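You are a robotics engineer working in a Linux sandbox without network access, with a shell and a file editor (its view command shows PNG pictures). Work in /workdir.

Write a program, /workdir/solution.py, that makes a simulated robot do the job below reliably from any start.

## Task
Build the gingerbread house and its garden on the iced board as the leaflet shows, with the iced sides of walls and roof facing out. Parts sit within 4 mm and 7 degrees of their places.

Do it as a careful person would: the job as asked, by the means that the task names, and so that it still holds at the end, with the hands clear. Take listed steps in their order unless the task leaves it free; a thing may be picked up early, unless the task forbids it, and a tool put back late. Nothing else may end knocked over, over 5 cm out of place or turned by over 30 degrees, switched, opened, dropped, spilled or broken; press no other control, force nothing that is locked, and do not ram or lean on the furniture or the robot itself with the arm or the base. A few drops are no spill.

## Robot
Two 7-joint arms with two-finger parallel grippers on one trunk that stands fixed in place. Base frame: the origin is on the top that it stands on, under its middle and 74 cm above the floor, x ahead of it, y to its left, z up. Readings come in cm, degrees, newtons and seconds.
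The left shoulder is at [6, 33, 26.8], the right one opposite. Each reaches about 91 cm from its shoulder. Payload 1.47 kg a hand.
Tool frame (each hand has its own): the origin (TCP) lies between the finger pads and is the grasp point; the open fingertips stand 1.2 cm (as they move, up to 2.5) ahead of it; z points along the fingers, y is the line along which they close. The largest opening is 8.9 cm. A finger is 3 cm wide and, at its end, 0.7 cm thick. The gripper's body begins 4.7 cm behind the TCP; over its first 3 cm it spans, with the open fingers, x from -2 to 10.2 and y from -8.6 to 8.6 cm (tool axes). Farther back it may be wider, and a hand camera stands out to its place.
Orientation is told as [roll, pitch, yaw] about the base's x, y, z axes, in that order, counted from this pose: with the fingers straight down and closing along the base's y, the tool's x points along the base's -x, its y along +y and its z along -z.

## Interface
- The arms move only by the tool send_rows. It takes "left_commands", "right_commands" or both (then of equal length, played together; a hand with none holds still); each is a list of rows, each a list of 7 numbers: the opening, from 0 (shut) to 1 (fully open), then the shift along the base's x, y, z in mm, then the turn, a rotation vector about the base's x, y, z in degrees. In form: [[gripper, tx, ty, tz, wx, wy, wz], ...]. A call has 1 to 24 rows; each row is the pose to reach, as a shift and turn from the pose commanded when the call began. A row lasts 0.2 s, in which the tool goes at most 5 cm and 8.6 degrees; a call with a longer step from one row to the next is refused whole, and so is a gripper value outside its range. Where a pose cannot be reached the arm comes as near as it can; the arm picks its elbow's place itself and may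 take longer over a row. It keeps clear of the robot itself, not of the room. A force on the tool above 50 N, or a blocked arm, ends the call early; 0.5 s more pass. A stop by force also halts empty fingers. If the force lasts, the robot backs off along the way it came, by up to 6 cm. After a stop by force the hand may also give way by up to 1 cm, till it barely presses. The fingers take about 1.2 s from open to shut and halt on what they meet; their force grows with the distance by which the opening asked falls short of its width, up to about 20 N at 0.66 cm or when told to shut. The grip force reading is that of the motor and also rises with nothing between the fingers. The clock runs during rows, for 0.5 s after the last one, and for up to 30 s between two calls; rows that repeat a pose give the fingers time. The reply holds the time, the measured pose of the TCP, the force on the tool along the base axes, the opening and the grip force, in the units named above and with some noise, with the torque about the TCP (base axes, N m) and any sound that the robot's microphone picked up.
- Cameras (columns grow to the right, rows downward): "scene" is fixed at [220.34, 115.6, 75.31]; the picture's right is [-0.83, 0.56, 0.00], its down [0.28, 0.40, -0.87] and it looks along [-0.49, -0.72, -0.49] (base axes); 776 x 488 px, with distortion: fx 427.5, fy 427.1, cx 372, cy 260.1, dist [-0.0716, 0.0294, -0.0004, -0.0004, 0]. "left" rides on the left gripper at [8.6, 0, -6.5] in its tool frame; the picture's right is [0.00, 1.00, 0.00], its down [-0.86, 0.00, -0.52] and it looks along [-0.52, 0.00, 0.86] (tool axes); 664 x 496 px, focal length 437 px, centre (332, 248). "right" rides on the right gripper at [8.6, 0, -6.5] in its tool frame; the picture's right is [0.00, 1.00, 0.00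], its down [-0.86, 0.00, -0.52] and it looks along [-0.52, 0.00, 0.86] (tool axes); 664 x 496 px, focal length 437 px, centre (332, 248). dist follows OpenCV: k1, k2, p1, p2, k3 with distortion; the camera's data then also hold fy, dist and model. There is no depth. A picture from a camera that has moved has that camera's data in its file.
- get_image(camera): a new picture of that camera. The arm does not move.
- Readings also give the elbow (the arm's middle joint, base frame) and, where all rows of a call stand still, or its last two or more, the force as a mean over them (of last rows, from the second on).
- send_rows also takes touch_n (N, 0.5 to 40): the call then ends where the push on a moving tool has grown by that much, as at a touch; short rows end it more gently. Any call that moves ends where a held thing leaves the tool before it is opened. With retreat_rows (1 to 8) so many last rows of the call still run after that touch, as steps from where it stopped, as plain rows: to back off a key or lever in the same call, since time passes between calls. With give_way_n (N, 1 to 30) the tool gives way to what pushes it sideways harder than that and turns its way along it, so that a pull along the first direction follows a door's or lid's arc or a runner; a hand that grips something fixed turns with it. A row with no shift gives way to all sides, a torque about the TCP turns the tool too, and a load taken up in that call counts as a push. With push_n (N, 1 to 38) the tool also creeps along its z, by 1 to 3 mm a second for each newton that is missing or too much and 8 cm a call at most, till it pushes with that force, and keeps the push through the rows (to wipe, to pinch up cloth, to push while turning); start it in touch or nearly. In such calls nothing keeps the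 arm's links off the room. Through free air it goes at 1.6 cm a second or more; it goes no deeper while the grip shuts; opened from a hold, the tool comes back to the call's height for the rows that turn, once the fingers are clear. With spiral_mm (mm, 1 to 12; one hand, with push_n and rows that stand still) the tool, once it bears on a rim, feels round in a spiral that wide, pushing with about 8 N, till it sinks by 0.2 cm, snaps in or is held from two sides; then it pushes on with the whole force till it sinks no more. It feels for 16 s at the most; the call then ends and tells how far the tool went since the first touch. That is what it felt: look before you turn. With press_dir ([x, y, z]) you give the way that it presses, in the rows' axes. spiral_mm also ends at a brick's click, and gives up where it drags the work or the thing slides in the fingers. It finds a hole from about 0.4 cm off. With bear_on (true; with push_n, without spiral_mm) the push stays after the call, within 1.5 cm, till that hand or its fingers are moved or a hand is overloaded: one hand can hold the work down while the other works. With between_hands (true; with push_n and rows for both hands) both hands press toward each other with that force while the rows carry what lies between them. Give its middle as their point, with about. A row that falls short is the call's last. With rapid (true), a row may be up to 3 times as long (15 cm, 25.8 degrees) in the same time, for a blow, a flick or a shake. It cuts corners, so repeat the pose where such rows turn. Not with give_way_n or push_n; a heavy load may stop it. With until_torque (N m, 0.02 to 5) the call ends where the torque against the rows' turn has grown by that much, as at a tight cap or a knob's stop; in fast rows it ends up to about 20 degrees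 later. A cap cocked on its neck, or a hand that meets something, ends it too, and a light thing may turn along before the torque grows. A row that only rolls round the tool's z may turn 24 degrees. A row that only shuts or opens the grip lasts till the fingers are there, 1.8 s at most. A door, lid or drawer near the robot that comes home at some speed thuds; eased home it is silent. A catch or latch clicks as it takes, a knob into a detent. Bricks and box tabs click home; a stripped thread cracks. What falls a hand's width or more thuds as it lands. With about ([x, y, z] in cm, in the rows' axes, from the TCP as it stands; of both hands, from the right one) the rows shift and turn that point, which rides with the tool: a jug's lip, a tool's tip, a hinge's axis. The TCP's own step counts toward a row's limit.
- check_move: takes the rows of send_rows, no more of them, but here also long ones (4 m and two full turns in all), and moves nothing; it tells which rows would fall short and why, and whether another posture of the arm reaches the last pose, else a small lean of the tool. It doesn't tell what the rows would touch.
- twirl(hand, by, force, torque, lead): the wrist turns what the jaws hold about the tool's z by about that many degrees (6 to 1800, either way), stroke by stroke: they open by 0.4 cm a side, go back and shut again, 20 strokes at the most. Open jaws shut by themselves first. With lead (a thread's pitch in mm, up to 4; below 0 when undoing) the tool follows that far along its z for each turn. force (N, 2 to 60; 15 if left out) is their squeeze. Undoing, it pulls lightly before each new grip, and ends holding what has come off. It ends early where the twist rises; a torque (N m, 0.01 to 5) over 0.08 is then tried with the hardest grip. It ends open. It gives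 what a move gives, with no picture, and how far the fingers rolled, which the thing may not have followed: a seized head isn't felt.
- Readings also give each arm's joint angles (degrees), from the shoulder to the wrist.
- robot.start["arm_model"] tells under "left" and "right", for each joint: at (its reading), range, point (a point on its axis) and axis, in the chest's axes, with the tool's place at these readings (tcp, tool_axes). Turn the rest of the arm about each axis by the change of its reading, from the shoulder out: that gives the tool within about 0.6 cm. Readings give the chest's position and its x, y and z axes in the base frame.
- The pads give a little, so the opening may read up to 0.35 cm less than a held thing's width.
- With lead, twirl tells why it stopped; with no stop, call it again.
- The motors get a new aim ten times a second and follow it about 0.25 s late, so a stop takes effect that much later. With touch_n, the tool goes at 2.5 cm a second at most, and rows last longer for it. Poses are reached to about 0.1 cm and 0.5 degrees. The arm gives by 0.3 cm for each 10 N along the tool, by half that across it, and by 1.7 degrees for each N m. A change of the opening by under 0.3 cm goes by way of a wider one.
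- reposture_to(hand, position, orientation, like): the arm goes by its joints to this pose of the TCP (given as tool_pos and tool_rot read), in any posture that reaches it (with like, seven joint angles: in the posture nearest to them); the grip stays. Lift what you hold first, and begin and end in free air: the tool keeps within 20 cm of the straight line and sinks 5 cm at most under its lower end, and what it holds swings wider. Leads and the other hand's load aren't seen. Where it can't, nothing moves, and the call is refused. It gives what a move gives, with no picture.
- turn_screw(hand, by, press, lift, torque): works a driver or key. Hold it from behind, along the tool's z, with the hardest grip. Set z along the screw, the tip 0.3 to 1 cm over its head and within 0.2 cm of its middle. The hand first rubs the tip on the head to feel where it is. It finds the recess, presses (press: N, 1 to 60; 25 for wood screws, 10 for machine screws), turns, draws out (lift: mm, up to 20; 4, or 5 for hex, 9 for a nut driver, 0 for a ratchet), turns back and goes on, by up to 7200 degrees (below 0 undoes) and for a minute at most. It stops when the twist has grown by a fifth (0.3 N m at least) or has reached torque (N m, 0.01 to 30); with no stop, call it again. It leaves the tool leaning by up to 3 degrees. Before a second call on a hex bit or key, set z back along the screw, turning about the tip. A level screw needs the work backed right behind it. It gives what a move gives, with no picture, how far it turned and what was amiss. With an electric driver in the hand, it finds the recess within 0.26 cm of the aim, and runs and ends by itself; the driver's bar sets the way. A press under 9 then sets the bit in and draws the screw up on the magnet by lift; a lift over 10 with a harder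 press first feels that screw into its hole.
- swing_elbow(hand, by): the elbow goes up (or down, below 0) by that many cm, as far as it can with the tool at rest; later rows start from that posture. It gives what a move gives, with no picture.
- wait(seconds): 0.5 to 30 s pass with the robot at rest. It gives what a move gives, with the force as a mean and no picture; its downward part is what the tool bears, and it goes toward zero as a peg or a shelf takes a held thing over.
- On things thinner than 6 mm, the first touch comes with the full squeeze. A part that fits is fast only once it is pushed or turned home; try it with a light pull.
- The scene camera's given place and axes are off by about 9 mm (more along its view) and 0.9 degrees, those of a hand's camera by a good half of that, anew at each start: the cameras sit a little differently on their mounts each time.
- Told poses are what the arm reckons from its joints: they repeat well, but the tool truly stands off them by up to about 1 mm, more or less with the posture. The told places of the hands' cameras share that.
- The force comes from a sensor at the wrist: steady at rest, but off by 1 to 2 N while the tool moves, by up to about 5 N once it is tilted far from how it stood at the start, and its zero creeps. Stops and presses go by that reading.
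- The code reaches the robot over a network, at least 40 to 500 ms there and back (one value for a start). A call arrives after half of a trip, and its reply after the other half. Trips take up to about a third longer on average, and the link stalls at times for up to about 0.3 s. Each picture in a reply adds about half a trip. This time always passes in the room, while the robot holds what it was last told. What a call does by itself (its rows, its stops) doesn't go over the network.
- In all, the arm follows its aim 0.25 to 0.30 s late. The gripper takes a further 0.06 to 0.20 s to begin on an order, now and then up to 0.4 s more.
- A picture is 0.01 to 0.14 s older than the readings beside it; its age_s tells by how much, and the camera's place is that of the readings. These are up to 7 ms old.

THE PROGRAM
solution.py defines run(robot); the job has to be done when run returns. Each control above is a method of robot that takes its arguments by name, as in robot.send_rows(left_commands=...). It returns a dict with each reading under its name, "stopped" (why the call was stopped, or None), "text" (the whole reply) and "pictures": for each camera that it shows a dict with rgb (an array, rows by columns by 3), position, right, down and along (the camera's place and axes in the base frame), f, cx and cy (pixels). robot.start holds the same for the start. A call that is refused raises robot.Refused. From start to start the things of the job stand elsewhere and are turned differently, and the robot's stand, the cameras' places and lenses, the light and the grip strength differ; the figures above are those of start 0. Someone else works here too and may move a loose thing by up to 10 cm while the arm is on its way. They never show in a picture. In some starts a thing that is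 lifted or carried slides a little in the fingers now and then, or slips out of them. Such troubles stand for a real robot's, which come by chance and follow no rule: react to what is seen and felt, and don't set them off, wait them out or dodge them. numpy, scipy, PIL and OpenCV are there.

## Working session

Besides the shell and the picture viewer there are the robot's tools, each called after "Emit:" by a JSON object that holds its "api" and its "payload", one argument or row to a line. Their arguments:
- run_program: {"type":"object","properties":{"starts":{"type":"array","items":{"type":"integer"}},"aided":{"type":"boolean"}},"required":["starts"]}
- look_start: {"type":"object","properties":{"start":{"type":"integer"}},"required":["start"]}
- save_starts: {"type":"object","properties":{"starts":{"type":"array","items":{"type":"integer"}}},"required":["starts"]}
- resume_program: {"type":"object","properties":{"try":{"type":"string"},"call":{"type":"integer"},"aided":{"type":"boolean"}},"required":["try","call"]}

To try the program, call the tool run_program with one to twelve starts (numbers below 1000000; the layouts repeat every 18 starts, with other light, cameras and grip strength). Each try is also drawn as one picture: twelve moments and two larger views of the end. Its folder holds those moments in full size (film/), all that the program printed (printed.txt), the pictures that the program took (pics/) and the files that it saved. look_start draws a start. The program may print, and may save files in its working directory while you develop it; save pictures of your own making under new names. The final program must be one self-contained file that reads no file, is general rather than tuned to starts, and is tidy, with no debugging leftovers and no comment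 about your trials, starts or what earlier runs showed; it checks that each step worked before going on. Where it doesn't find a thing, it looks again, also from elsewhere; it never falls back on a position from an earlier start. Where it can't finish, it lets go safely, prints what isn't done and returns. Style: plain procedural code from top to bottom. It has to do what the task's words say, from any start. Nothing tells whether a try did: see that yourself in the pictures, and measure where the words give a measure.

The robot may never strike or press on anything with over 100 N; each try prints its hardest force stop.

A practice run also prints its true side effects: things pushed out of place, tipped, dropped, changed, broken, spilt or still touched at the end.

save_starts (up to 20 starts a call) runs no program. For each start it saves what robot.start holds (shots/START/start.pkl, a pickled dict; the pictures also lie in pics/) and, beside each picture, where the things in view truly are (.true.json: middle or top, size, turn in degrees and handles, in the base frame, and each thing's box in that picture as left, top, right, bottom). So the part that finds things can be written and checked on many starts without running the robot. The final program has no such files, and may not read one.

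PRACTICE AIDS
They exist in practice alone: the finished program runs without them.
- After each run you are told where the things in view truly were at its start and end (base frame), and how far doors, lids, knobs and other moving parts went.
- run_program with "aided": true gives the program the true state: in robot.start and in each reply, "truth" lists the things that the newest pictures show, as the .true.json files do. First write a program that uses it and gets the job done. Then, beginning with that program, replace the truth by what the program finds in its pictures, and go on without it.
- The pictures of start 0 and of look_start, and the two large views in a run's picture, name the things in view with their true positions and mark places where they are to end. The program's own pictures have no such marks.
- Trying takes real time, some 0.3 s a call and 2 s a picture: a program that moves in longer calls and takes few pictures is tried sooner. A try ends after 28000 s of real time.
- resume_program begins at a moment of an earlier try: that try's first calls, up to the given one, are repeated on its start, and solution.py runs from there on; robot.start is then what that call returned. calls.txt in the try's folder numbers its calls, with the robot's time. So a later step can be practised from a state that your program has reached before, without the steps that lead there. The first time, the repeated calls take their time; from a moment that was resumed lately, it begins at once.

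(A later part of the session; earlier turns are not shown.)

```bash
cd /workdir && cat src/b_arms.py
```

```text
# ---------------------------------------------------------------- the arms

DOWN = turn(Y, 180)     # the tool's axes at roll, pitch and yaw zero
FULL_GAP = 8.88


def load_arm(start, hand):
    """An arm's joints and tool as they lie with all joint readings at zero, and its camera."""
    model = start["arm_model"][hand]
    chest = pose(start["chest position"], np.transpose(start["chest axes"]))
    frame, axes, points = chest, [], []
    for axis, point, angle in zip(unit(model["axis"]), np.array(model["point"]), model["at"]):
        axes.append(frame[:3, :3] @ axis)
        points.append(point_of(frame, point))
        frame = frame @ pose(point) @ turn(axis, -angle) @ pose(-point)
    tool = pose(model["tcp"], Rotation.from_matrix(np.transpose(model["tool_axes"])).as_matrix())
    return SimpleNamespace(hand=hand, axes=unit(axes), points=np.array(points), zero_tool=frame @ tool,
                           limits=np.array(model["range"]), base=None, bound_for=[], swing=0, asked_gap=FULL_GAP,
                           mount=inverse(chest @ tool) @ told_camera(start["pictures"][hand]), mount_error=np.eye(4))


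def told_camera(picture):
    axes = np.transpose([picture["right"], picture["down"], picture["along"]])
    return pose(picture["position"], Rotation.from_matrix(axes).as_matrix())


def link_frames(arm, postures):
    """For many postures: how each of the seven links has moved from zero, and the tool's pose."""
    frames = [np.tile(np.eye(4), (len(postures), 1, 1))]
    for axis, point, angles in zip(arm.axes, arm.points, np.transpose(postures)):
        joint = frames[0].copy()
        joint[:, :3, :3] = spin(axis, angles)
        joint[:, :3, 3] = point - joint[:, :3, :3] @ point
        frames.append(frames[-1] @ joint)
    return frames[1:] + [frames[-1] @ arm.zero_tool]


def tool_at(arm, posture):
    return link_frames(arm, [posture])[-1][0]


def wrist_freedom(postures):
    """How many degrees the wrist is from its singular posture, near which the robot finds no way."""
    return np.hypot(np.abs(postures[..., 4]) - 85, postures[..., 5] + 8)


def postures_for(arm, tool):
    """The postures that reach a pose, found in closed form for a sweep of the last joint."""
    axes, (shoulder, elbow, wrist, flange) = arm.axes, arm.points[[0, 3, 5, 6]]
    moved = tool @ inverse(arm.zero_tool)
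    q7 = np.arange(-166.0, 167.0, 2.0)
    hand = moved[:3, :3] @ spin(axes[6], -q7)
    reach = point_of(moved, flange) + hand @ (wrist - flange) - shoulder
    upper, fore = elbow - shoulder, wrist - elbow
    cosine = ((reach ** 2).sum(1) - upper @ upper - fore @ fore) / (2 * np.linalg.norm(upper) * np.linalg.norm(fore))
    within = np.abs(cosine) < 0.95
    if not within.any():
        return np.zeros((0, 7))
    q7, hand, reach = q7[within], hand[within], unit(reach[within])
    q4 = angle_about(axes[3], fore, upper) + np.degrees(np.arccos(cosine[within]))
    bent = spin(axes[3], q4)
    span = unit(upper + bent @ fore)
    swing = unit(np.cross(span, reach))
    aimed = spin(swing, angle_about(swing, span, reach))
    roll_axis, pitch_axis = aimed @ bent @ axes[4], hand @ axes[5]
    along_roll, along_pitch = (roll_axis * reach).sum(1), (pitch_axis * reach).sum(1)
    ratio = -along_roll * along_pitch / np.sqrt(np.maximum((1 - along_roll ** 2) * (1 - along_pitch ** 2), 1e-9))
    found = []
    for side, lean in product((1, -1), (1, -1)):
        swivel = angle_about(reach, roll_axis, pitch_axis) + side * np.degrees(np.arccos(np.clip(ratio, -1, 1)))
        ball = spin(reach, swivel) @ aimed
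        q1 = angle_about(axes[0], lean * np.cross(axes[1], axes[2]), ball @ axes[2])
        rest = spin(axes[0], -q1) @ ball
        q2 = angle_about(axes[1], axes[2], rest @ axes[2])
        q3 = angle_about(axes[2], axes[1], spin(axes[1], -q2) @ rest @ axes[1])
        rest = np.swapaxes(ball @ bent, 1, 2) @ hand
        q5 = angle_about(axes[4], axes[5], rest @ axes[5])
        q6 = angle_about(axes[5], axes[6], spin(axes[4], -q5) @ rest @ axes[6])
        found.append(np.c_[q1, q2, q3, q4, q5, q6, q7][np.abs(ratio) < 1])
    found = np.vstack(found)
    allowed = ((found > arm.limits[:, 0] + 6) & (found < arm.limits[:, 1] - 6)).all(1)
    return found[allowed & (wrist_freedom(found) > 30)]


def awkwardness(arm, postures):
    """Low for postures with the elbow up and the joints away from their ends."""
    postures = np.atleast_2d(postures)
    elbow_height = carry(link_frames(arm, postures)[2], arm.points[3:4])[:, 0, 2]
    middle, width = np.array([(0, 0, 0, 110, 0, 75, 0), (110, 70, 50, 70, 90, 70, 170)])
    return ((((postures - middle) / width) ** 2).sum(1) + (np.maximum(48 - elbow_height, 0) / 8) ** 2
            + 3 * (postures[:, 0] < arm.swing))


# ---------------------------------------------------------------- room to move

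ARMS_APART = 4.0    # the robot keeps about this much room between its arms
HAND_BODY = [np.r_[box((-2.2, 2.2), (-5.2, 5.2), (-4.7,)), box((-3.6, 3.6), (-4.5, 4.5), (-15,))],
             box((-5.6, -3.2), (-2.2, 2.2), (-11.5, -7.6)), box((7.2, 10.9), (-1.4, 1.4), (-9.6, -6.1)),
             np.r_[box((3,), (-0.6, 0.6), (-12.7, -11.2)), box((8,), (-0.6, 0.6), (-9.5, -8))]]


def fingertip(gap):
    """How far the fingertips stand ahead of the TCP; the fingers swing on links."""
    return np.sqrt(5.47 ** 2 - (gap / 2 - 0.94) ** 2) - 2.97


def finger_pieces(gap):
    tip, half = fingertip(gap), gap / 2
    one = [box((-1.5, 1.5), (half, half + 0.7), (tip - 3.75, tip)),
           box((-0.9, 0.9), (half + 0.7, half + 1.35), (tip - 5, tip - 0.8)),
           np.r_[box((-1.4, 1.4), (half + 0.2, half + 1.5), (tip - 3.9,)), box((-1.4, 1.4), (1.3, 2.7), (-4.7,))],
           np.r_[box((-0.7, 0.7), (half + 1.4,), (tip - 3.9, tip - 5)),
                 box((-0.7, 0.7), (5.45 + 0.37 * gap,), (-3.4 - 0.3 * gap, -5 - 0.3 * gap))]]
    return one + [piece * (1, -1, 1) for piece in one]


@lru_cache(maxsize=None)
def hand_balls(gap):
    """The gripper with its camera as balls in the tool frame: x, y, z, radius."""
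    fingers = np.vstack([skin(piece, 0.55) for piece in finger_pieces(gap)])
    body = np.vstack([skin(piece, 1.0) for piece in HAND_BODY])
    return np.r_[np.c_[fingers, np.zeros(len(fingers))], np.c_[body, np.full(len(body), 0.3)]]


def carry_balls(frames, balls):
    centres = carry(np.asarray(frames), balls[:, :3]).reshape(-1, 3)
    return np.c_[centres, np.resize(balls[:, 3], len(centres))]


def chain(start, end, radius):
    return np.c_[np.linspace(start, end, 6), np.full(6, radius)]


def link_balls(arm, postures):
    """Balls round the column, the upper arm, the forearm and the wrist, with the motors at their sides."""
    frames = link_frames(arm, postures)
    shoulder, elbow, wrist, flange = arm.points[[0, 3, 5, 6]]
    outward = np.sign(shoulder[1]) * Y
    return [chain(shoulder * (1, 1, 0), shoulder, 6.5),
            np.r_[carry_balls(frames[1], chain(shoulder, shoulder - 5.5 * outward + 8.5 * Z, 5)),
                  carry_balls(frames[2], chain(shoulder + 10 * Z, elbow, 5)),
                  carry_balls(frames[2], chain(elbow, elbow + 7 * outward, 5))],
            carry_balls(frames[3], chain(wrist - 25 * Z, wrist, 5)),
            carry_balls(frames[5], np.r_[chain(wrist - 4 * Y, wrist + 4 * Y, 5.5), chain(flange - 11 * Z, flange, 5)])]


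def free_swing(job, arm):
    """How far outward the first joint can turn before the motor inside the shoulder comes near anything."""
    shoulder = arm.points[0]
    for angle in range(20, -180, -5):
        motor = shoulder + spin(arm.axes[0], angle) @ (-7.5 * np.sign(shoulder[1]) * Y)
        if clearance(np.r_[motor, 5][None], job.things) < 0.5:
            break
    return angle + 10


def clearance(balls, things, table=True, enough=3.0):
    """The least distance of the balls from the things and the table, up to what is enough."""
    least = min(enough, (balls[:, 2] - balls[:, 3]).min()) if table else enough
    for thing in things:
        frame = where(thing)
        near = balls[balls[:, 2] - balls[:, 3] < carry(frame, thing.shape.corners)[:, 2].max() + least]
        local = carry(inverse(frame), near[:, :3])
        inside = np.maximum(thing.shape.low - local, local - thing.shape.high).max(1) - near[:, 3] < least
        if inside.any():
            for piece in thing.shape.pieces:
                least = min(least, (-depth_in(piece, local[inside]) - near[inside, 3]).min())
    return least


def ball_gap(some, others):
    return min((cKDTree(others[others[:, 3] == radius, :3]).query(some[:, :3])[0] - some[:, 3]).min() - radius
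               for radius in np.unique(others[:, 3]))


def part_balls(part, frame):
    return np.c_[carry(frame, part.shape.skin), np.zeros(len(part.shape.skin))]


def other_arm(job, arm):
    return job.arms[arm is job.arms[0]]


def arm_clearance(job, arm, postures, other_postures):
    """The room that the links have toward the things, the hand toward its column, and all toward the other arm."""
    other, coarse = other_arm(job, arm), hand_balls(FULL_GAP)[::25] + (0, 0, 0, 1)
    column, upper, fore, wrist = link_balls(arm, postures)
    hand = carry_balls(link_frames(arm, postures)[-1], coarse)
    others = link_balls(other, other_postures or [other.posture])
    others = others + [carry_balls(link_frames(other, other_postures)[-1], coarse)] if other_postures else others[:1]
    return min(clearance(np.r_[upper, fore, wrist], things_but(job, *things_on(job, arm))),
               ball_gap(np.r_[hand, wrist], column),
               ball_gap(np.r_[hand, wrist, fore, upper], np.vstack(others)) - ARMS_APART)


def claimed(arm):
    """The postures that an arm is in or bound for."""
    return [arm.posture] + arm.bound_for


def moving_clearance(job, arm, postures):
    """The room that the hand with its load has, that the links have, and that the hand can spare toward the trunk."""
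    held = things_on(job, arm)
    balls = np.vstack([hand_balls(round(arm.gap, 1))[::3]] + [part_balls(part, part.local)[::3] for part in held])
    hand, wrist = carry_balls(link_frames(arm, postures)[-1], balls), link_balls(arm, postures)[-1]
    return np.array([clearance(hand, things_but(job, *held)),
                     arm_clearance(job, arm, postures, [other_arm(job, arm).posture]),
                     clearance(np.r_[hand, wrist] + (0, 0, 0, 3), [job.trunk], table=False)])


def best_posture(job, arm, tool, near=None, with_other=True):
    """A comfortable posture for a pose that keeps the links clear, or None."""
    postures = postures_for(arm, tool)
    if not len(postures):
        return None
    cost = awkwardness(arm, postures)
    usable = cost < 9
    if near is not None:
        cost = cost + (((postures - near) / 150) ** 2).sum(1)
    for posture in postures[usable][np.argsort(cost[usable])][:40:5]:
        if arm_clearance(job, arm, [posture], claimed(other_arm(job, arm)) if with_other else []) > 1.0:
            return posture
    return None


def joint_path(start, end):
    return np.linspace(start, end, int(np.abs((end - start) * (1, 1, 1, 1, 0.6, 0.6, 0.3)).max() / 1.5) + 2)


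def raised(arm, posture, height):
    """A like posture with the tool at least that high, drawn in as far as it has to be."""
    tool = tool_at(arm, posture)
    tool[2, 3] = max(tool[2, 3], height)
    inward = unit((arm.points[0] - tool[:3, 3]) * (1, 1, 0))
    for drawn_in in (0, 4, 8, 14, -6):
        postures = postures_for(arm, pose(inward * drawn_in) @ tool)
        if len(postures):
            nearest = postures[np.argmin(((postures - posture) ** 2).sum(1))]
            if np.abs(nearest - posture).max() < 70:
                return nearest
    return posture


def join_up(arm, trees, leg_is_clear):
    """Grows two trees of routes by random steps until they meet. Gives the route from root to root, or None."""
    def nearest(tree, posture):
        return min(tree, key=lambda route: np.abs(route[-1] - posture)[:6].sum())

    random, start, goal = np.random.default_rng(0), trees[0][0][0], trees[1][0][0]
    for k in range(300):
        toward = start + (goal - start) * random.uniform(size=7) + random.normal(size=7) * min(5 + k / 4, 25)
        route = nearest(trees[k % 2], toward)
        step = np.clip(np.clip(toward, route[-1] - 30, route[-1] + 30), arm.limits[:, 0] + 8, arm.limits[:, 1] - 8)
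        if leg_is_clear(route[-1], step):
            trees[k % 2].append(route + [step])
            there, back = (nearest(tree, step) for tree in trees)
            if leg_is_clear(there[-1], back[-1]):
                return there[1:] + back[::-1]
    return None


def plan_route(job, arm, goal):
    """Postures that lead to the goal with the joints turning evenly between them, or None."""
    start, known = arm.posture, {}
    at_start, at_goal = (np.minimum(moving_clearance(job, arm, [end]) - 0.3, 1.5) for end in (start, goal))
    on_the_way = 1.5, max(min(at_start[1], at_goal[1]), 0.3), min(at_start[2], at_goal[2])

    def leg_is_clear(a, b):
        key, path = a.tobytes() + b.tobytes(), joint_path(a, b)
        if key not in known:
            at_ends = [room for room, end in ((at_start, start), (at_goal, goal)) if a is end or b is end]
            known[key] = (all(wrist_freedom(path) > min(25, wrist_freedom(a) - 1))
                          and all(moving_clearance(job, arm, path) > np.min([on_the_way, *at_ends], axis=0)))
        return known[key]

    if at_goal[1] < -0.3:
        return None
    if leg_is_clear(start, goal):
        return [goal]
    trees = [[start]], [[goal]]
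    for height in (17, 22, 29, 36, 44):
        first, middle, last = (raised(arm, q, height) for q in (start, (start + goal) / 2, goal))
        bent = [[first, (first + last) / 2 + (0, 0, 0, 0, 0, bend, 0), last] for bend in (45, -45)
                if wrist_freedom(joint_path(first, last)).min() < 25]
        for via in ([middle], [first], [last], [first, last], [first, middle, last], *bent):
            if all(leg_is_clear(a, b) for a, b in zip([start] + via, via + [goal])):
                return via + [goal]
        trees[0].extend([[start, first]] * leg_is_clear(start, first))
        trees[1].extend([[goal, last]] * leg_is_clear(last, goal))
    return join_up(arm, trees, leg_is_clear)


# ---------------------------------------------------------------- moving

PARKING = [(24, 19, 12), (31, 25, 10), (37, 25, 10), (41, 12, 12), (28, 4, 16)]     # ahead, out and up from a shoulder


def note_readings(job, reply):
    for arm in job.arms:
        angles = Rotation.from_euler("xyz", reply[arm.hand + "_tool_rot"], degrees=True)
        arm.local = pose(reply[arm.hand + "_tool_pos"], angles.as_matrix()) @ DOWN
        arm.posture = np.array(reply[arm.hand + "_joint angles"], float)
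        arm.gap = reply[arm.hand + "_finger_gap"]
        arm.squeeze = reply[arm.hand + "_grasp_force"]
        arm.force = np.array(reply[arm.hand + "_wrist_force"], float)
    job.stopped = bool(reply["stopped"])
    return not job.stopped


def glide(job, arm, *goals, gap=None, step=2.5, turn_step=6.0, rest=0, **options):
    """Moves the tool in straight lines through the goals. False if it was stopped on the way."""
    arm.asked_gap = arm.asked_gap if gap is None else gap
    tools = [where(arm)]
    for goal in goals:
        start = tools[-1]
        count = int(max(np.array(apart(start, goal)) / (step, turn_step))) + 1
        tools += [nudged(start, difference(start, goal) * k / count) for k in range(1, count + 1)]
    tools = tools[1:] + tools[-1:] * rest
    for first in range(0, len(tools), 24):
        if not close_to(where(arm), tools[first], 4.9, 8.5):
            return False
        opening = float(np.clip(arm.asked_gap / FULL_GAP, 0, 1))
        rows = [[opening] + (difference(where(arm), tool) * (10, 10, 10, 1, 1, 1)).tolist()
                for tool in tools[first:first + 24]]
        if not note_readings(job, job.robot.send_rows(**{arm.hand + "_commands": rows}, **options)):
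            return False
    return True


def pause(job):
    note_readings(job, job.robot.wait(seconds=0.5))


def set_gap(job, arm, gap):
    glide(job, arm, gap=gap, rest=1)


def line_up(job, arm, tool, point, ways):
    """Makes a point of the tool frame meet its goal exactly along these ways; the arm moves in steps, so it retries."""
    for tolerance in np.linspace(0.015, 0.04, 8) * len(ways):
        glide(job, arm, tool, step=0.3, touch_n=3)
        if np.linalg.norm(ways @ difference(where(arm), tool, point)[:3]) < tolerance:
            return


def bulges(arm, posture):
    """Whether the even way into a posture strays so far from a straight one that the robot might take another."""
    path = link_frames(arm, np.linspace(arm.posture, posture, 13))[-1][:, :3, 3]
    line = np.linspace(path[0], path[-1], 13)
    return np.linalg.norm(path - line, axis=1).max() > 9 or line[:, 2].min() - path[:, 2].min() > 2.5


def reposture(job, arm, posture, halvings=2):
    """Turns the joints evenly into a posture, in shorter legs where the robot won't go in one."""
    tool, halves = tool_at(arm, posture), ((arm.posture + posture) / 2, posture)
    if bulges(arm, posture) and halvings > -2:
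        return all(reposture(job, arm, end, halvings - 1) for end in halves)
    angles = Rotation.from_matrix((tool @ DOWN)[:3, :3]).as_euler("xyz", degrees=True)
    try:
        note_readings(job, job.robot.reposture_to(hand=arm.hand, position=tool[:3, 3].tolist(),
                                                  orientation=angles.tolist(), like=posture.tolist()))
    except job.robot.Refused:
        if halvings > 0:
            return all(reposture(job, arm, end, halvings - 1) for end in halves)
        glide(job, arm, *link_frames(arm, np.linspace(arm.posture, posture, 4)[1:])[-1], touch_n=8)
    return close_to(where(arm), tool, 1.0, 4.0) and np.abs(arm.posture - posture).max() < 30


def travel(job, arm, goal):
    """Takes the arm through free air into a posture, planning anew if it strays. False if it can't get there."""
    for _ in range(3):
        route = plan_route(job, arm, goal)
        if route is None:
            return False
        for posture in route:
            if not reposture(job, arm, posture):
                break
        arrived = close_to(where(arm), tool_at(arm, goal), 1.0, 4.0)
        if arrived or job.stopped:
            return arrived
    return False


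def park(job, arm):
    """Puts an arm high up in front of its own shoulder, out of the other's way."""
    side = np.sign(arm.points[0, 1])
    clear = arm_clearance(job, arm, [arm.posture], claimed(other_arm(job, arm))) > 0.7
    for offset, yaw in product(PARKING, (-90, 0, 90, 180)):
        spot = arm.points[0] + np.multiply(offset, (1, side, 1))
        if clear and np.linalg.norm(where(arm)[:3, 3] - spot) < 3:
            return
        posture = best_posture(job, arm, pose(spot) @ turn(Z, side * yaw) @ DOWN, arm.posture)
        if posture is not None and posture[0] > arm.swing and travel(job, arm, posture):
            return


def make_way_for(job, arm, postures=()):
    """Parks the other arm, clear of this one and of the postures that it is bound for."""
    arm.bound_for = list(postures)
    park(job, other_arm(job, arm))
    arm.bound_for = []
```

```bash
cd /workdir && cat src/c_vision.py
```

```text
# ---------------------------------------------------------------- pictures

@lru_cache(maxsize=None)
def hand_shape(gap):
    return shape(dark=finger_pieces(gap) + HAND_BODY[:2])


def take_picture(job, arm):
    picture = job.robot.get_image(camera=arm.hand)["pictures"][arm.hand]
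    told = told_camera(picture)
    hands = [SimpleNamespace(shape=hand_shape(round(one.gap, 1)), base=None, local=where(one)) for one in job.arms]
    view = SimpleNamespace(arm=arm, told=told, eye=told @ arm.mount_error, hands=hands,
                           rgb=np.asarray(picture["rgb"], np.uint8), focal=picture["f"],
                           centre=np.array([picture["cx"], picture["cy"]]) - 0.5)
    note_background(job, view)
    return view


def note_background(job, view):
    """Marks where a view shows known things, and where these are white or wooden."""
    view.covered, view.maps = silhouettes(view, job.things, 4), {}
    view.whites = silhouettes(view, [thing for thing in job.things if thing.kind in ("board", "leaflet")], 2)
    view.woods = silhouettes(view, [thing for thing in job.things if thing.kind in PACKED])


def project(view, points, eye=None):
    """The pixels at which points of the base frame show."""
    eye = view.eye if eye is None else eye
    seen = (points - eye[:3, 3]) @ eye[:3, :3]
    return seen[..., :2] / np.maximum(seen[..., 2:], 0.5) * view.focal + view.centre


def on_plane(view, pixel, height):
    ray = view.eye[:3, :3] @ np.r_[(pixel - view.centre) / view.focal, 1]
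    return view.eye[:3, 3] + ray * (height - view.eye[2, 3]) / min(ray[2], -0.05)


def sample(image, pixels):
    """The values of an image at a grid of pixels; zero outside."""
    return cv2.remap(image, np.asarray(pixels, np.float32), None, cv2.INTER_LINEAR)


def in_picture(view, pixels, margin=0):
    return ((pixels >= margin) & (pixels <= np.array(view.rgb.shape[1::-1]) - 1 - margin)).all(-1)


def blur(image, sigma):
    return cv2.GaussianBlur(image, (0, 0), sigma)


def morph(image, operation, size, outline=cv2.MORPH_RECT):
    return cv2.morphologyEx(image, operation, cv2.getStructuringElement(outline, (int(size) | 1,) * 2))


def bridged(image, length):
    """A map from 0 to 1 with the straight gaps up to a length filled."""
    image, half, results = morph(np.uint8(255 * image), cv2.MORPH_DILATE, 3), int(length / 2), []
    for end in np.round(ring(half, count=24)[:12, :2]).astype(int):
        line = cv2.line(np.zeros((2 * half + 1,) * 2, np.uint8), (half + end).tolist(), (half - end).tolist(), 1)
        results.append(cv2.morphologyEx(image, cv2.MORPH_CLOSE, line | line[::-1, ::-1]))
    return np.max(results, 0) / 255


def ramp(values, zero, one):
    return np.clip((values - zero) / (one - zero), 0, 1)


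def silhouettes(view, things, widened=0):
    """A mask of the pixels that the things cover."""
    mask = np.zeros(view.rgb.shape[:2], np.uint8)
    for thing in things:
        for piece in thing.shape.pieces:
            corners = carry(where(thing), piece.corners)
            if ((corners - view.eye[:3, 3]) @ view.eye[:3, 2]).min() > 1:
                cv2.fillConvexPoly(mask, cv2.convexHull(project(view, corners).round().astype(np.int32)), 1)
    return morph(mask, cv2.MORPH_DILATE, 2 * widened) > 0


def hidden(eye, points, things, margin=0.0):
    """Which points can't be seen from the eye because one of the things is in the way."""
    result = np.zeros(len(points), bool)
    for thing in things:
        to_thing = inverse(where(thing))
        starts, end = carry(to_thing, points), point_of(to_thing, eye[:3, 3])
        for piece in thing.shape.pieces:
            outside = starts @ piece.planes[:, :3].T + piece.planes[:, 3] - margin
            rate = (end - starts) @ piece.planes[:, :3].T + 1e-9
            enters = np.where(rate < 0, -outside / rate, 0).max(1)
            leaves = np.where(rate > 0, -outside / rate, 1).min(1)
            result |= np.maximum(enters, 0.005) < leaves
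    return result


def table_light(light, bare, size):
    """How light the bare table is round each pixel."""
    level = np.median(light[bare]) if bare.mean() > 0.01 else 5.1
    bare, window = np.float32(bare & (light > level - 0.25)), (int(size), int(size))
    return level + cv2.blur(np.minimum(light - level, 0.2) * bare, window) / (cv2.blur(bare, window) + 0.05)


def note_cast(arm, views):
    """Finds the colour cast of a hand's camera. In wide views, the commonest light colour is grey."""
    logs = np.log(np.vstack([blur(np.float32(view.rgb), 1.5).reshape(-1, 3) for view in views if view.arm is arm]) + 8)
    tints = -np.diff(logs[(logs.mean(1) > 4.8) & (logs.max(1) < 5.55)], axis=1)
    counts = blur(np.histogram2d(*tints.T, np.linspace(-0.405, 0.405, 82))[0], 2.5)
    reddish, yellowish = np.array(np.unravel_index(counts.argmax(), counts.shape)) / 100 - 0.4
    arm.cast = np.array([reddish, 0, -yellowish]) - (reddish - yellowish) / 3


def balanced(view):
    """The logarithms of red, green and blue without the camera's cast. A channel at its limit is the strongest."""
    rgb = blur(np.float32(view.rgb), 0.8)
    logs = np.log(rgb + 8) - np.float32(view.arm.cast)
    return np.moveaxis(logs + ramp(rgb, 247, 253) * (logs.max(2, keepdims=True) - logs), 2, 0)


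def colour_map(view, colour):
    """For each pixel, from 0 to 1, how much it looks like one of the kit's colours."""
    if not view.maps:
        red, green, blue = balanced(view)
        light = (red + green + blue) / 3
        grey = (np.abs(red - green) < 0.15) & (np.abs(green - blue) < 0.15) & (light > 4.6)
        cast = [np.median(tint[grey]) if grey.mean() > 0.03 else 0 for tint in (red - green, green - blue)]
        reddish, yellowish = red - green - cast[0], green - blue - cast[1]
        plain, lit = ramp(np.hypot(reddish, yellowish), 0.35, 0.15), ramp(np.maximum(red, green), 3.4, 3.8)
        per_cm = view.focal * -min(view.eye[2, 2], -0.5) / max(view.eye[2, 3] - 2, 12)
        bright = ramp(light - table_light(light, grey & ~view.covered, 9 * per_cm), 0.08, 0.22) * plain
        bright[view.whites] *= 0.3
        doubtful = plain * np.where(view.whites | view.woods, 0.85, 0.4)
        stripes = ramp(reddish - 2 * np.abs(yellowish), 0.04, 0.16) * ramp(red, 4.6, 5.0)
        redder, yellower = (tint - morph(tint, cv2.MORPH_OPEN, 7) for tint in (reddish, yellowish))
        spiral = ramp(redder - 1.5 * yellower, 0.03, 0.09) * ramp(red, 4.4, 4.7) * (yellowish < 0.25)
        paper = morph(blue, cv2.MORPH_CLOSE, 5 * per_cm)
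        hole = ramp(paper - blue, 0.3, 1.1)
        baked = ramp(reddish + 0.15 * (red - 5), 0.35, 0.47) * ramp(yellowish - 0.4 * reddish, 0.0, 0.15)
        maps = dict(
            brown=baked * ramp(reddish, 0.95, 0.75), orange=baked * ramp(red, 4.5, 4.8),
            white=np.maximum(bright, doubtful * ramp(light, 4.5, 4.8)),
            wood=ramp(np.abs(reddish) + np.abs(yellowish), 0.2, 0.55) * lit,
            green=ramp(-reddish, 0.05, 0.35) * lit,
            red=ramp(reddish - 0.5 * np.abs(yellowish), 0.2, 0.4) * ramp(yellowish, -0.3, -0.1) * ramp(red, 3.9, 4.3),
            purple=ramp(-yellowish, 0.0, 0.4) * ramp(reddish, 0.1, 0.3) * lit,
            stripes=stripes, hole=hole, ink=hole * ramp(paper, 4.7, 5.1),
            candy=np.max([bright, morph(stripes, cv2.MORPH_CLOSE, 0.5 * per_cm),
                          bridged(spiral, 2.2 * per_cm) * np.maximum(doubtful, spiral)], 0))
        view.maps = {name: np.uint8(255 * image + 0.5) for name, image in maps.items()}
    return np.float32(view.maps[colour]) / 255


# ---------------------------------------------------------------- fitting shapes to pictures

def edges_near(view, points, normals, inside, reach):
    """Looks along each normal for the place where the map `inside` falls off.

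    Gives a mask of the points for which there is one, and the pixels of the edges.
    """
    steps = np.arange(-reach - 3, reach + 3.01, 0.5)
    start, rows = project(view, points), np.arange(len(points))
    lines = start[:, None] + normals[:, None] * steps[:, None]
    values = cv2.blur(sample(inside, lines), (3, 1))
    fall = values[:, :-12] + values[:, 3:-9] - values[:, 9:-3] - values[:, 12:]
    rough = np.argmax(fall * (1 - 0.5 * (steps[6:-6] / reach) ** 2), axis=1)
    shades = cv2.GaussianBlur(sample(np.float32(view.rgb), lines), (9, 1), 1.5)
    change = np.linalg.norm(np.gradient(shades, axis=1), axis=2)
    peak = rough + 2 + np.argmax(change[rows[:, None], rough[:, None] + np.arange(2, 11)], axis=1)
    before, at, after = (change[rows, peak + k] for k in (-1, 0, 1))
    fine = steps[peak] + np.clip(0.25 * (after - before) / np.maximum(2 * at - before - after, 1e-3), -0.5, 0.5)
    found = (fall[rows, rough] > 0.6) & in_picture(view, lines).all(1)
    return found, start + normals * fine[:, None]


def outline(view, form, frame, spacing):
    """Points of a shape on its outline in a view, with outward normals in the picture and colours."""
    points, normals, colours = [np.zeros((0, 3))], [np.zeros((0, 2))], []
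    for piece in form.pieces:
        pixels = project(view, carry(frame, piece.corners))
        order = cv2.convexHull(pixels.astype(np.float32), returnPoints=False)[:, 0]
        order = np.r_[order, order[0]]
        sides = np.diff(pixels[order], axis=0)
        way = np.r_[0, np.cumsum(np.linalg.norm(sides, axis=1))]
        marks = np.arange(1, way[-1], max(spacing, way[-1] / 250))
        points.append(np.transpose([np.interp(marks, way, column) for column in piece.corners[order].T]))
        normals.append(unit(sides[np.searchsorted(way, marks) - 1][:, ::-1] * (1, -1)))
        colours += [piece.colour] * len(marks)
    points, normals = np.vstack(points), np.vstack(normals)
    beside = carry(frame, points) + 0.1 * normals @ view.eye[:3, :2].T
    beyond = beside + 20 * unit(beside - view.eye[:3, 3])
    colours, free = np.array(colours), ~hidden(view.eye, beside, [SimpleNamespace(shape=form, base=None, local=frame)])
    for colour in set(colours):
        alike = SimpleNamespace(pieces=[piece for piece in form.pieces if piece.colour == colour])
        free &= (colours != colour) | ~hidden(view.eye, beyond, [SimpleNamespace(shape=alike, base=None, local=frame)])
    return points[free], normals[free], colours[free]


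def rims(holes, slots=()):
    """Points on the rims of holes and slots, with their outward directions."""
    points, outward = [], []
    for x, y, diameter in holes:
        points += list(ring(diameter / 2, DECK, 16) + (x, y, 0))
        outward += list(ring(1, count=16))
    for (x, y, *size), (across, along), side in product(slots, ((X, Y), (Y, X)), (-1, 1)):
        half = np.r_[size, 0] / 2
        for way in np.linspace(0.22 - half @ along, half @ along - 0.22, int(3 + 2 * half @ along)):
            points.append((x, y, DECK) + side * across * half + way * along)
            outward.append(side * across)
    return np.array(points), np.array(outward)


RIMS = {"board": (*rims(HOLES, SLOTS), "ink"), "garden rack": (*rims(CANE_HOLES["garden rack"]), "hole")}


def edges_of(view, thing, spacing):
    """The outline of a thing and the rims cut in it. The board's iced outline is too uneven to count."""
    frame = where(thing)
    edges = [] if thing.kind == "board" else [outline(view, thing.shape, frame, spacing)]
    if thing.kind in RIMS:
        points, outward, colour = RIMS[thing.kind]
        along = project(view, carry(frame, points + 0.01 * np.cross(outward, Z))) - project(view, carry(frame, points))
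        edges.append((points, unit(along[:, ::-1] * (1, -1)), np.full(len(points), colour)))
    return map(np.concatenate, zip(*edges))


def lookalikes(job, thing):
    """The things against which a baked part has no outline, among them the insides of the board's slots."""
    baked = [one for one in job.things if one.shape.pieces[0].colour in ("brown", "orange")]
    if all(one is not thing for one in baked):
        return []
    return [one for one in baked if one is not thing] + [SimpleNamespace(shape=CUTS, base=job.board, local=np.eye(4))]


def edge_marks(job, view, thing, reach):
    """The edges of a thing that a view shows near where its record has them.

    A close view counts as if it were taken from farther away, as the camera's place is not exact.
    """
    zoom = 1 if thing.kind in DECKS else np.clip(24 / np.linalg.norm(middle_of(thing) - view.eye[:3, 3]), 1, 2.5)
    points, normals, colours = edges_of(view, thing, 3.5 * zoom)
    placed, reach = carry(where(thing), points), round(reach * zoom)
    visible = in_picture(view, project(view, placed), reach + 3)
    column, row = (project(view, placed) + 3 * normals)[visible].round().astype(int).T
    white_on_white = (colours[visible] == "white") & view.whites[row, column]
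    visible[visible] = ~(white_on_white | silhouettes(view, lookalikes(job, thing), 3)[row, column])
    visible[visible] = ~hidden(view.eye, placed[visible], things_but(job, thing), 0.12)
    visible[visible] = ~hidden(view.eye, placed[visible], view.hands, 0.12)
    found, pixels = np.zeros(len(points), bool), np.zeros((len(points), 2))
    for colour in set(colours[visible]):
        these = visible & (colours == colour)
        found[these], pixels[these] = edges_near(view, placed[these], normals[these], colour_map(view, colour), reach)
    return SimpleNamespace(view=view, points=placed[found], pixels=pixels[found], normals=normals[found] / zoom,
                           sought=visible.sum())


def misses(marks, motion=np.eye(4), eye=None):
    """By how many pixels the model's edges, after a motion, lie outside the ones that were seen."""
    return ((project(marks.view, carry(motion, marks.points), eye) - marks.pixels) * marks.normals).sum(1)


def agreement(job, views, things, within=1.8):
    """How many of the edge points in sight lie where the records have them, out of how many, and their share."""
    seen = [edge_marks(job, view, thing, within + 1.2) for view in views for thing in things]
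    count = sum((1 / (1 + (misses(marks) / within) ** 4)).sum() for marks in seen)
    sought = sum(marks.sought for marks in seen)
    return SimpleNamespace(count=count, sought=sought, share=count / max(sought, 15))


def fit(job, views, thing, leeway, reaches=(8, 5, 3), riders=(), axes=np.eye(3), pivot=None):
    """Moves the record of a thing onto its edges in the views, and tells how well they agree.

    The leeway is how far it may be off along and about the given axes. Riders move with it.
    Each view may show it a little fatter or thinner than it is.
    """
    start, pivot = where(thing), thing.shape.middle if pivot is None else pivot

    def moved(x):
        change = x[:6] * leeway
        return nudged(start, np.r_[axes @ change[:3], axes @ change[3:]], pivot)

    def residuals(x, seen, undo):
        motion = moved(x) @ undo
        return np.concatenate([misses(marks, motion) + 0.4 * x[6 + k] for k, marks in seen])

    x = np.zeros(6 + len(views))
    for reach in reaches:
        seen = [(k, edge_marks(job, view, one, reach)) for k, view in enumerate(views) for one in (thing, *riders)]
        x = solve(residuals, x, reach / 4, seen, inverse(where(thing)))
        note_pose(thing, moved(x), thing.base)
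    return agreement(job, views, (thing, *riders))


def solve(residuals, x, scale, *arguments):
    """Least squares that discounts outliers and holds each unknown to about one unit."""
    for _ in range(6):
        now = residuals(x, *arguments)
        slopes = np.transpose([(residuals(x + 1e-3 * step, *arguments) - now) / 1e-3 for step in np.eye(len(x))])
        weighted = slopes.T / (scale ** 2 + now ** 2)
        x = x - np.linalg.solve(weighted @ slopes + np.eye(len(x)), weighted @ now + x)
    return x


def evidence(job, views, part):
    """For each view and colour of a part: from -1 to 1, how much each pixel speaks for the part being there."""
    maps = []
    for view in views:
        others = [thing for thing in things_but(job, part) if thing.kind not in DECKS]
        free = ~silhouettes(view, others + lookalikes(job, part) + view.hands, 3)
        for colour in sorted(set(part.shape.facets.colours)):
            filled = morph(colour_map(view, colour), cv2.MORPH_CLOSE, 5)
            maps.append((view, colour, np.float32((2 * filled - 1) * free)))
    return maps


def likeness(maps, form, frames):
    """For many poses of a shape: how much of its colours the views show where it would be."""
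    facet, scores = form.facets, 0.0
    for view, colour, image in maps:
        these = facet.colours == colour
        points = carry(frames, facet.points[these])
        normals = facet.normals[these] @ np.swapaxes(frames[:, :3, :3], 1, 2)
        facing = np.maximum((unit(view.eye[:3, 3] - points) * normals).sum(2), 0)
        scores += (sample(image, project(view, points)) * facing).sum(1)
    return 4 * scores / len(facet.points) / len(maps) * len(set(facet.colours))


def search(maps, form, guesses, leeway, axes=np.eye(3), keep=4):
    """The likeliest poses of a shape, best first, by refining the best guesses in ever smaller steps."""
    guesses, random, found = np.array(guesses), np.random.default_rng(0), []
    scores = np.concatenate([likeness(maps, form, some) for some in np.array_split(guesses, len(guesses) // 300 + 1)])
    for _ in range(min(keep, len(guesses))):
        best = guesses[np.argmax(scores)]
        scores[(guesses[:, :3, :3] * best[:3, :3]).sum((1, 2)) > 2.6] -= 1
        for scale in 0.8 ** np.arange(12):
            changes = random.normal(size=(50, 6)) * leeway * scale
            changes[0] = 0
            changes = np.c_[changes[:, :3] @ axes.T, changes[:, 3:] @ axes.T]
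            tried = likeness(maps, form, nudged(best, changes, form.middle))
            best = nudged(best, changes[np.argsort(-tried)[:4]].mean(0), form.middle)
        found.append((likeness(maps, form, best[None])[0], best))
    return sorted(found, key=lambda entry: -entry[0])


def calibrate(job, arm, views):
    """Finds how a hand's camera really sits, from views of the board with the wrist turned."""
    start_board, start_error = where(job.board), arm.mount_error

    def unpack(x):
        return (nudged(start_board, x[:6] * (1, 1, 0.01, 0.02, 0.02, 3)),
                start_error @ nudged(np.eye(4), x[6:12] * (0.5, 0.5, 0.5, 1, 1, 1)))

    def residuals(x, seen, undo):
        board, error = unpack(x)
        return np.concatenate([misses(marks, board @ back, marks.view.told @ error) + 0.3 * x[12]
                               for marks, back in zip(seen, undo)])

    seen, undo = [], []
    for view in views:
        job.board.local = locate([view], board_pattern(), start_board)[1]
        if fit(job, [view], job.board, (1, 1, 0.5, 1, 1, 3), (6, 4, 3)).share > 0.5:
            seen.append(edge_marks(job, view, job.board, 3))
            undo.append(inverse(job.board.local))
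    job.board.local = start_board
    if len(seen) < 3:
        return False
    x = np.zeros(13)
    for scale in (10, 1):
        x = solve(residuals, x, scale, seen, undo)
    job.board.local, arm.mount_error = unpack(x)
    return np.median(np.abs(residuals(x, seen, undo))) < 0.7


# ---------------------------------------------------------------- finding the large things

PLAN_CORNER, PLAN_SIZE, PLAN_SCALE = np.array([-20, -100]), (120, 200), 2.5


def plan_view(views, colour, height):
    """A colour's map as seen from straight above at a height: rows along x, columns along y."""
    cells = np.indices((np.array(PLAN_SIZE) * PLAN_SCALE).astype(int)).transpose(1, 2, 0) / PLAN_SCALE + PLAN_CORNER
    points = np.dstack([cells, np.full(cells.shape[:2], height)])
    total, weight = 0.0, 1e-3
    for view in views:
        pixels, free = project(view, points), np.float32(~silhouettes(view, view.hands, 25))
        total = total + sample(blur(colour_map(view, colour), 1.5) * free, pixels)
        weight = weight + sample(free, pixels)
    return total / weight


def locate(views, pattern, near=None):
    """The score and the pose on the table at which a pattern matches the views best.

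    A pattern is a list of layers: a colour, a height, spots that have the colour, spots that don't.
    """
    plans = [blur(plan_view(views, colour, height), 0.8) for colour, height, _, _ in pattern]
    radius = int(max(np.linalg.norm(np.r_[have, lack], axis=1).max() for _, _, have, lack in pattern) * PLAN_SCALE) + 2
    yaws = np.arange(0, 360, 4) if near is None else angle_about(Z, X, near[:3, 0]) + np.arange(-4, 5, 2)
    best = (-np.inf, None)
    for yaw in yaws:
        score = 0.0
        for plan, (_, _, have, lack) in zip(plans, pattern):
            kernel = np.zeros((2 * radius + 1,) * 2, np.float32)
            for spots, sign in ((have, 1), (lack, -1)):
                cells = np.round(spots @ spin(Z, yaw)[:2, :2].T * PLAN_SCALE).astype(int) + radius
                np.add.at(kernel, tuple(cells.T), sign / len(spots) / len(pattern))
            score = score + cv2.filter2D(plan, -1, kernel, borderType=cv2.BORDER_CONSTANT)
        if score.max() > best[0]:
            cell = np.array(np.unravel_index(score.argmax(), score.shape))
            best = (score.max(), shift(*(cell / PLAN_SCALE + PLAN_CORNER)) @ turn(Z, yaw))
    return best


def patch(x, y, width, depth, spacing=0.4):
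    return np.array(list(product(np.linspace(x - width / 2, x + width / 2, int(width / spacing) + 2),
                                 np.linspace(y - depth / 2, y + depth / 2, int(depth / spacing) + 2))))


def surround(x, y, width, depth, by):
    spots = patch(0, 0, width + 2 * by, depth + 2 * by)
    return spots[(np.abs(spots) > (width / 2, depth / 2)).any(1)] + (x, y)


def board_pattern():
    cuts = SLOTS + [(x, y, 0.85 * diameter, 0.85 * diameter) for x, y, diameter in HOLES]
    return [("ink", DECK, np.vstack([patch(x, y, w - 0.3, d - 0.3) for x, y, w, d in cuts]),
             np.vstack([surround(x, y, w + 1, d + 1, 1.2) for x, y, w, d in cuts]))]


def rack_pattern(kind):
    width, depth, _ = SHAPES[kind].high - SHAPES[kind].low
    packed = [(SHAPES[part], x, y) for part, x, y, _ in PACKED[kind]]
    layers = [("wood", DECK, surround(0, 0, width - 6, depth - 6, 2.7), surround(0, 0, width + 1, depth + 1, 1.5))]
    for colour in sorted({form.pieces[0].colour for form, _, _ in packed} & {"brown", "green", "purple"}):
        cuts = [(x, y, form.high[0], form.high[1]) for form, x, y in packed if form.pieces[0].colour == colour]
        layers.append((colour, 3.2, np.vstack([patch(*cut) for cut in cuts]), patch(0, 0, width, depth, 1.0)))
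    return layers


def leaflet_pattern():
    """The title and the rows of drawings, by their height on the sheet, their middles and their width."""
    rows = [(4.5, (-16.2, -2.5, 11.9), 2.5), (13.5, (-16, 0, 8.2, 16.2), 2.0), (22, (-7.3, 0.3, 8, 16), 2.0),
            (28.4, (-14, -6, 2, 7), 6.0)]
    layers = []
    for height, middles, width in rows:
        _, y, z = point_of(LEAFLET_SHEET, (0, 0, height))
        blanks = (14, 17, 19) if height > 27 else (-10, 5.5, 18.5) if height < 9 else (-20.3, -12, -4, 4, 12)
        layers.append(("ink", z, np.vstack([patch(x, y, width, 0.5) for x in middles]),
                       np.vstack([patch(x, y, 0.8, 1.0) for x in blanks])))
    return layers


PATTERNS = {"leaflet": (leaflet_pattern(), 0.3), "board": (board_pattern(), 0.2),
            "house rack": (rack_pattern("house rack"), 0.45), "garden rack": (rack_pattern("garden rack"), 0.5)}
```

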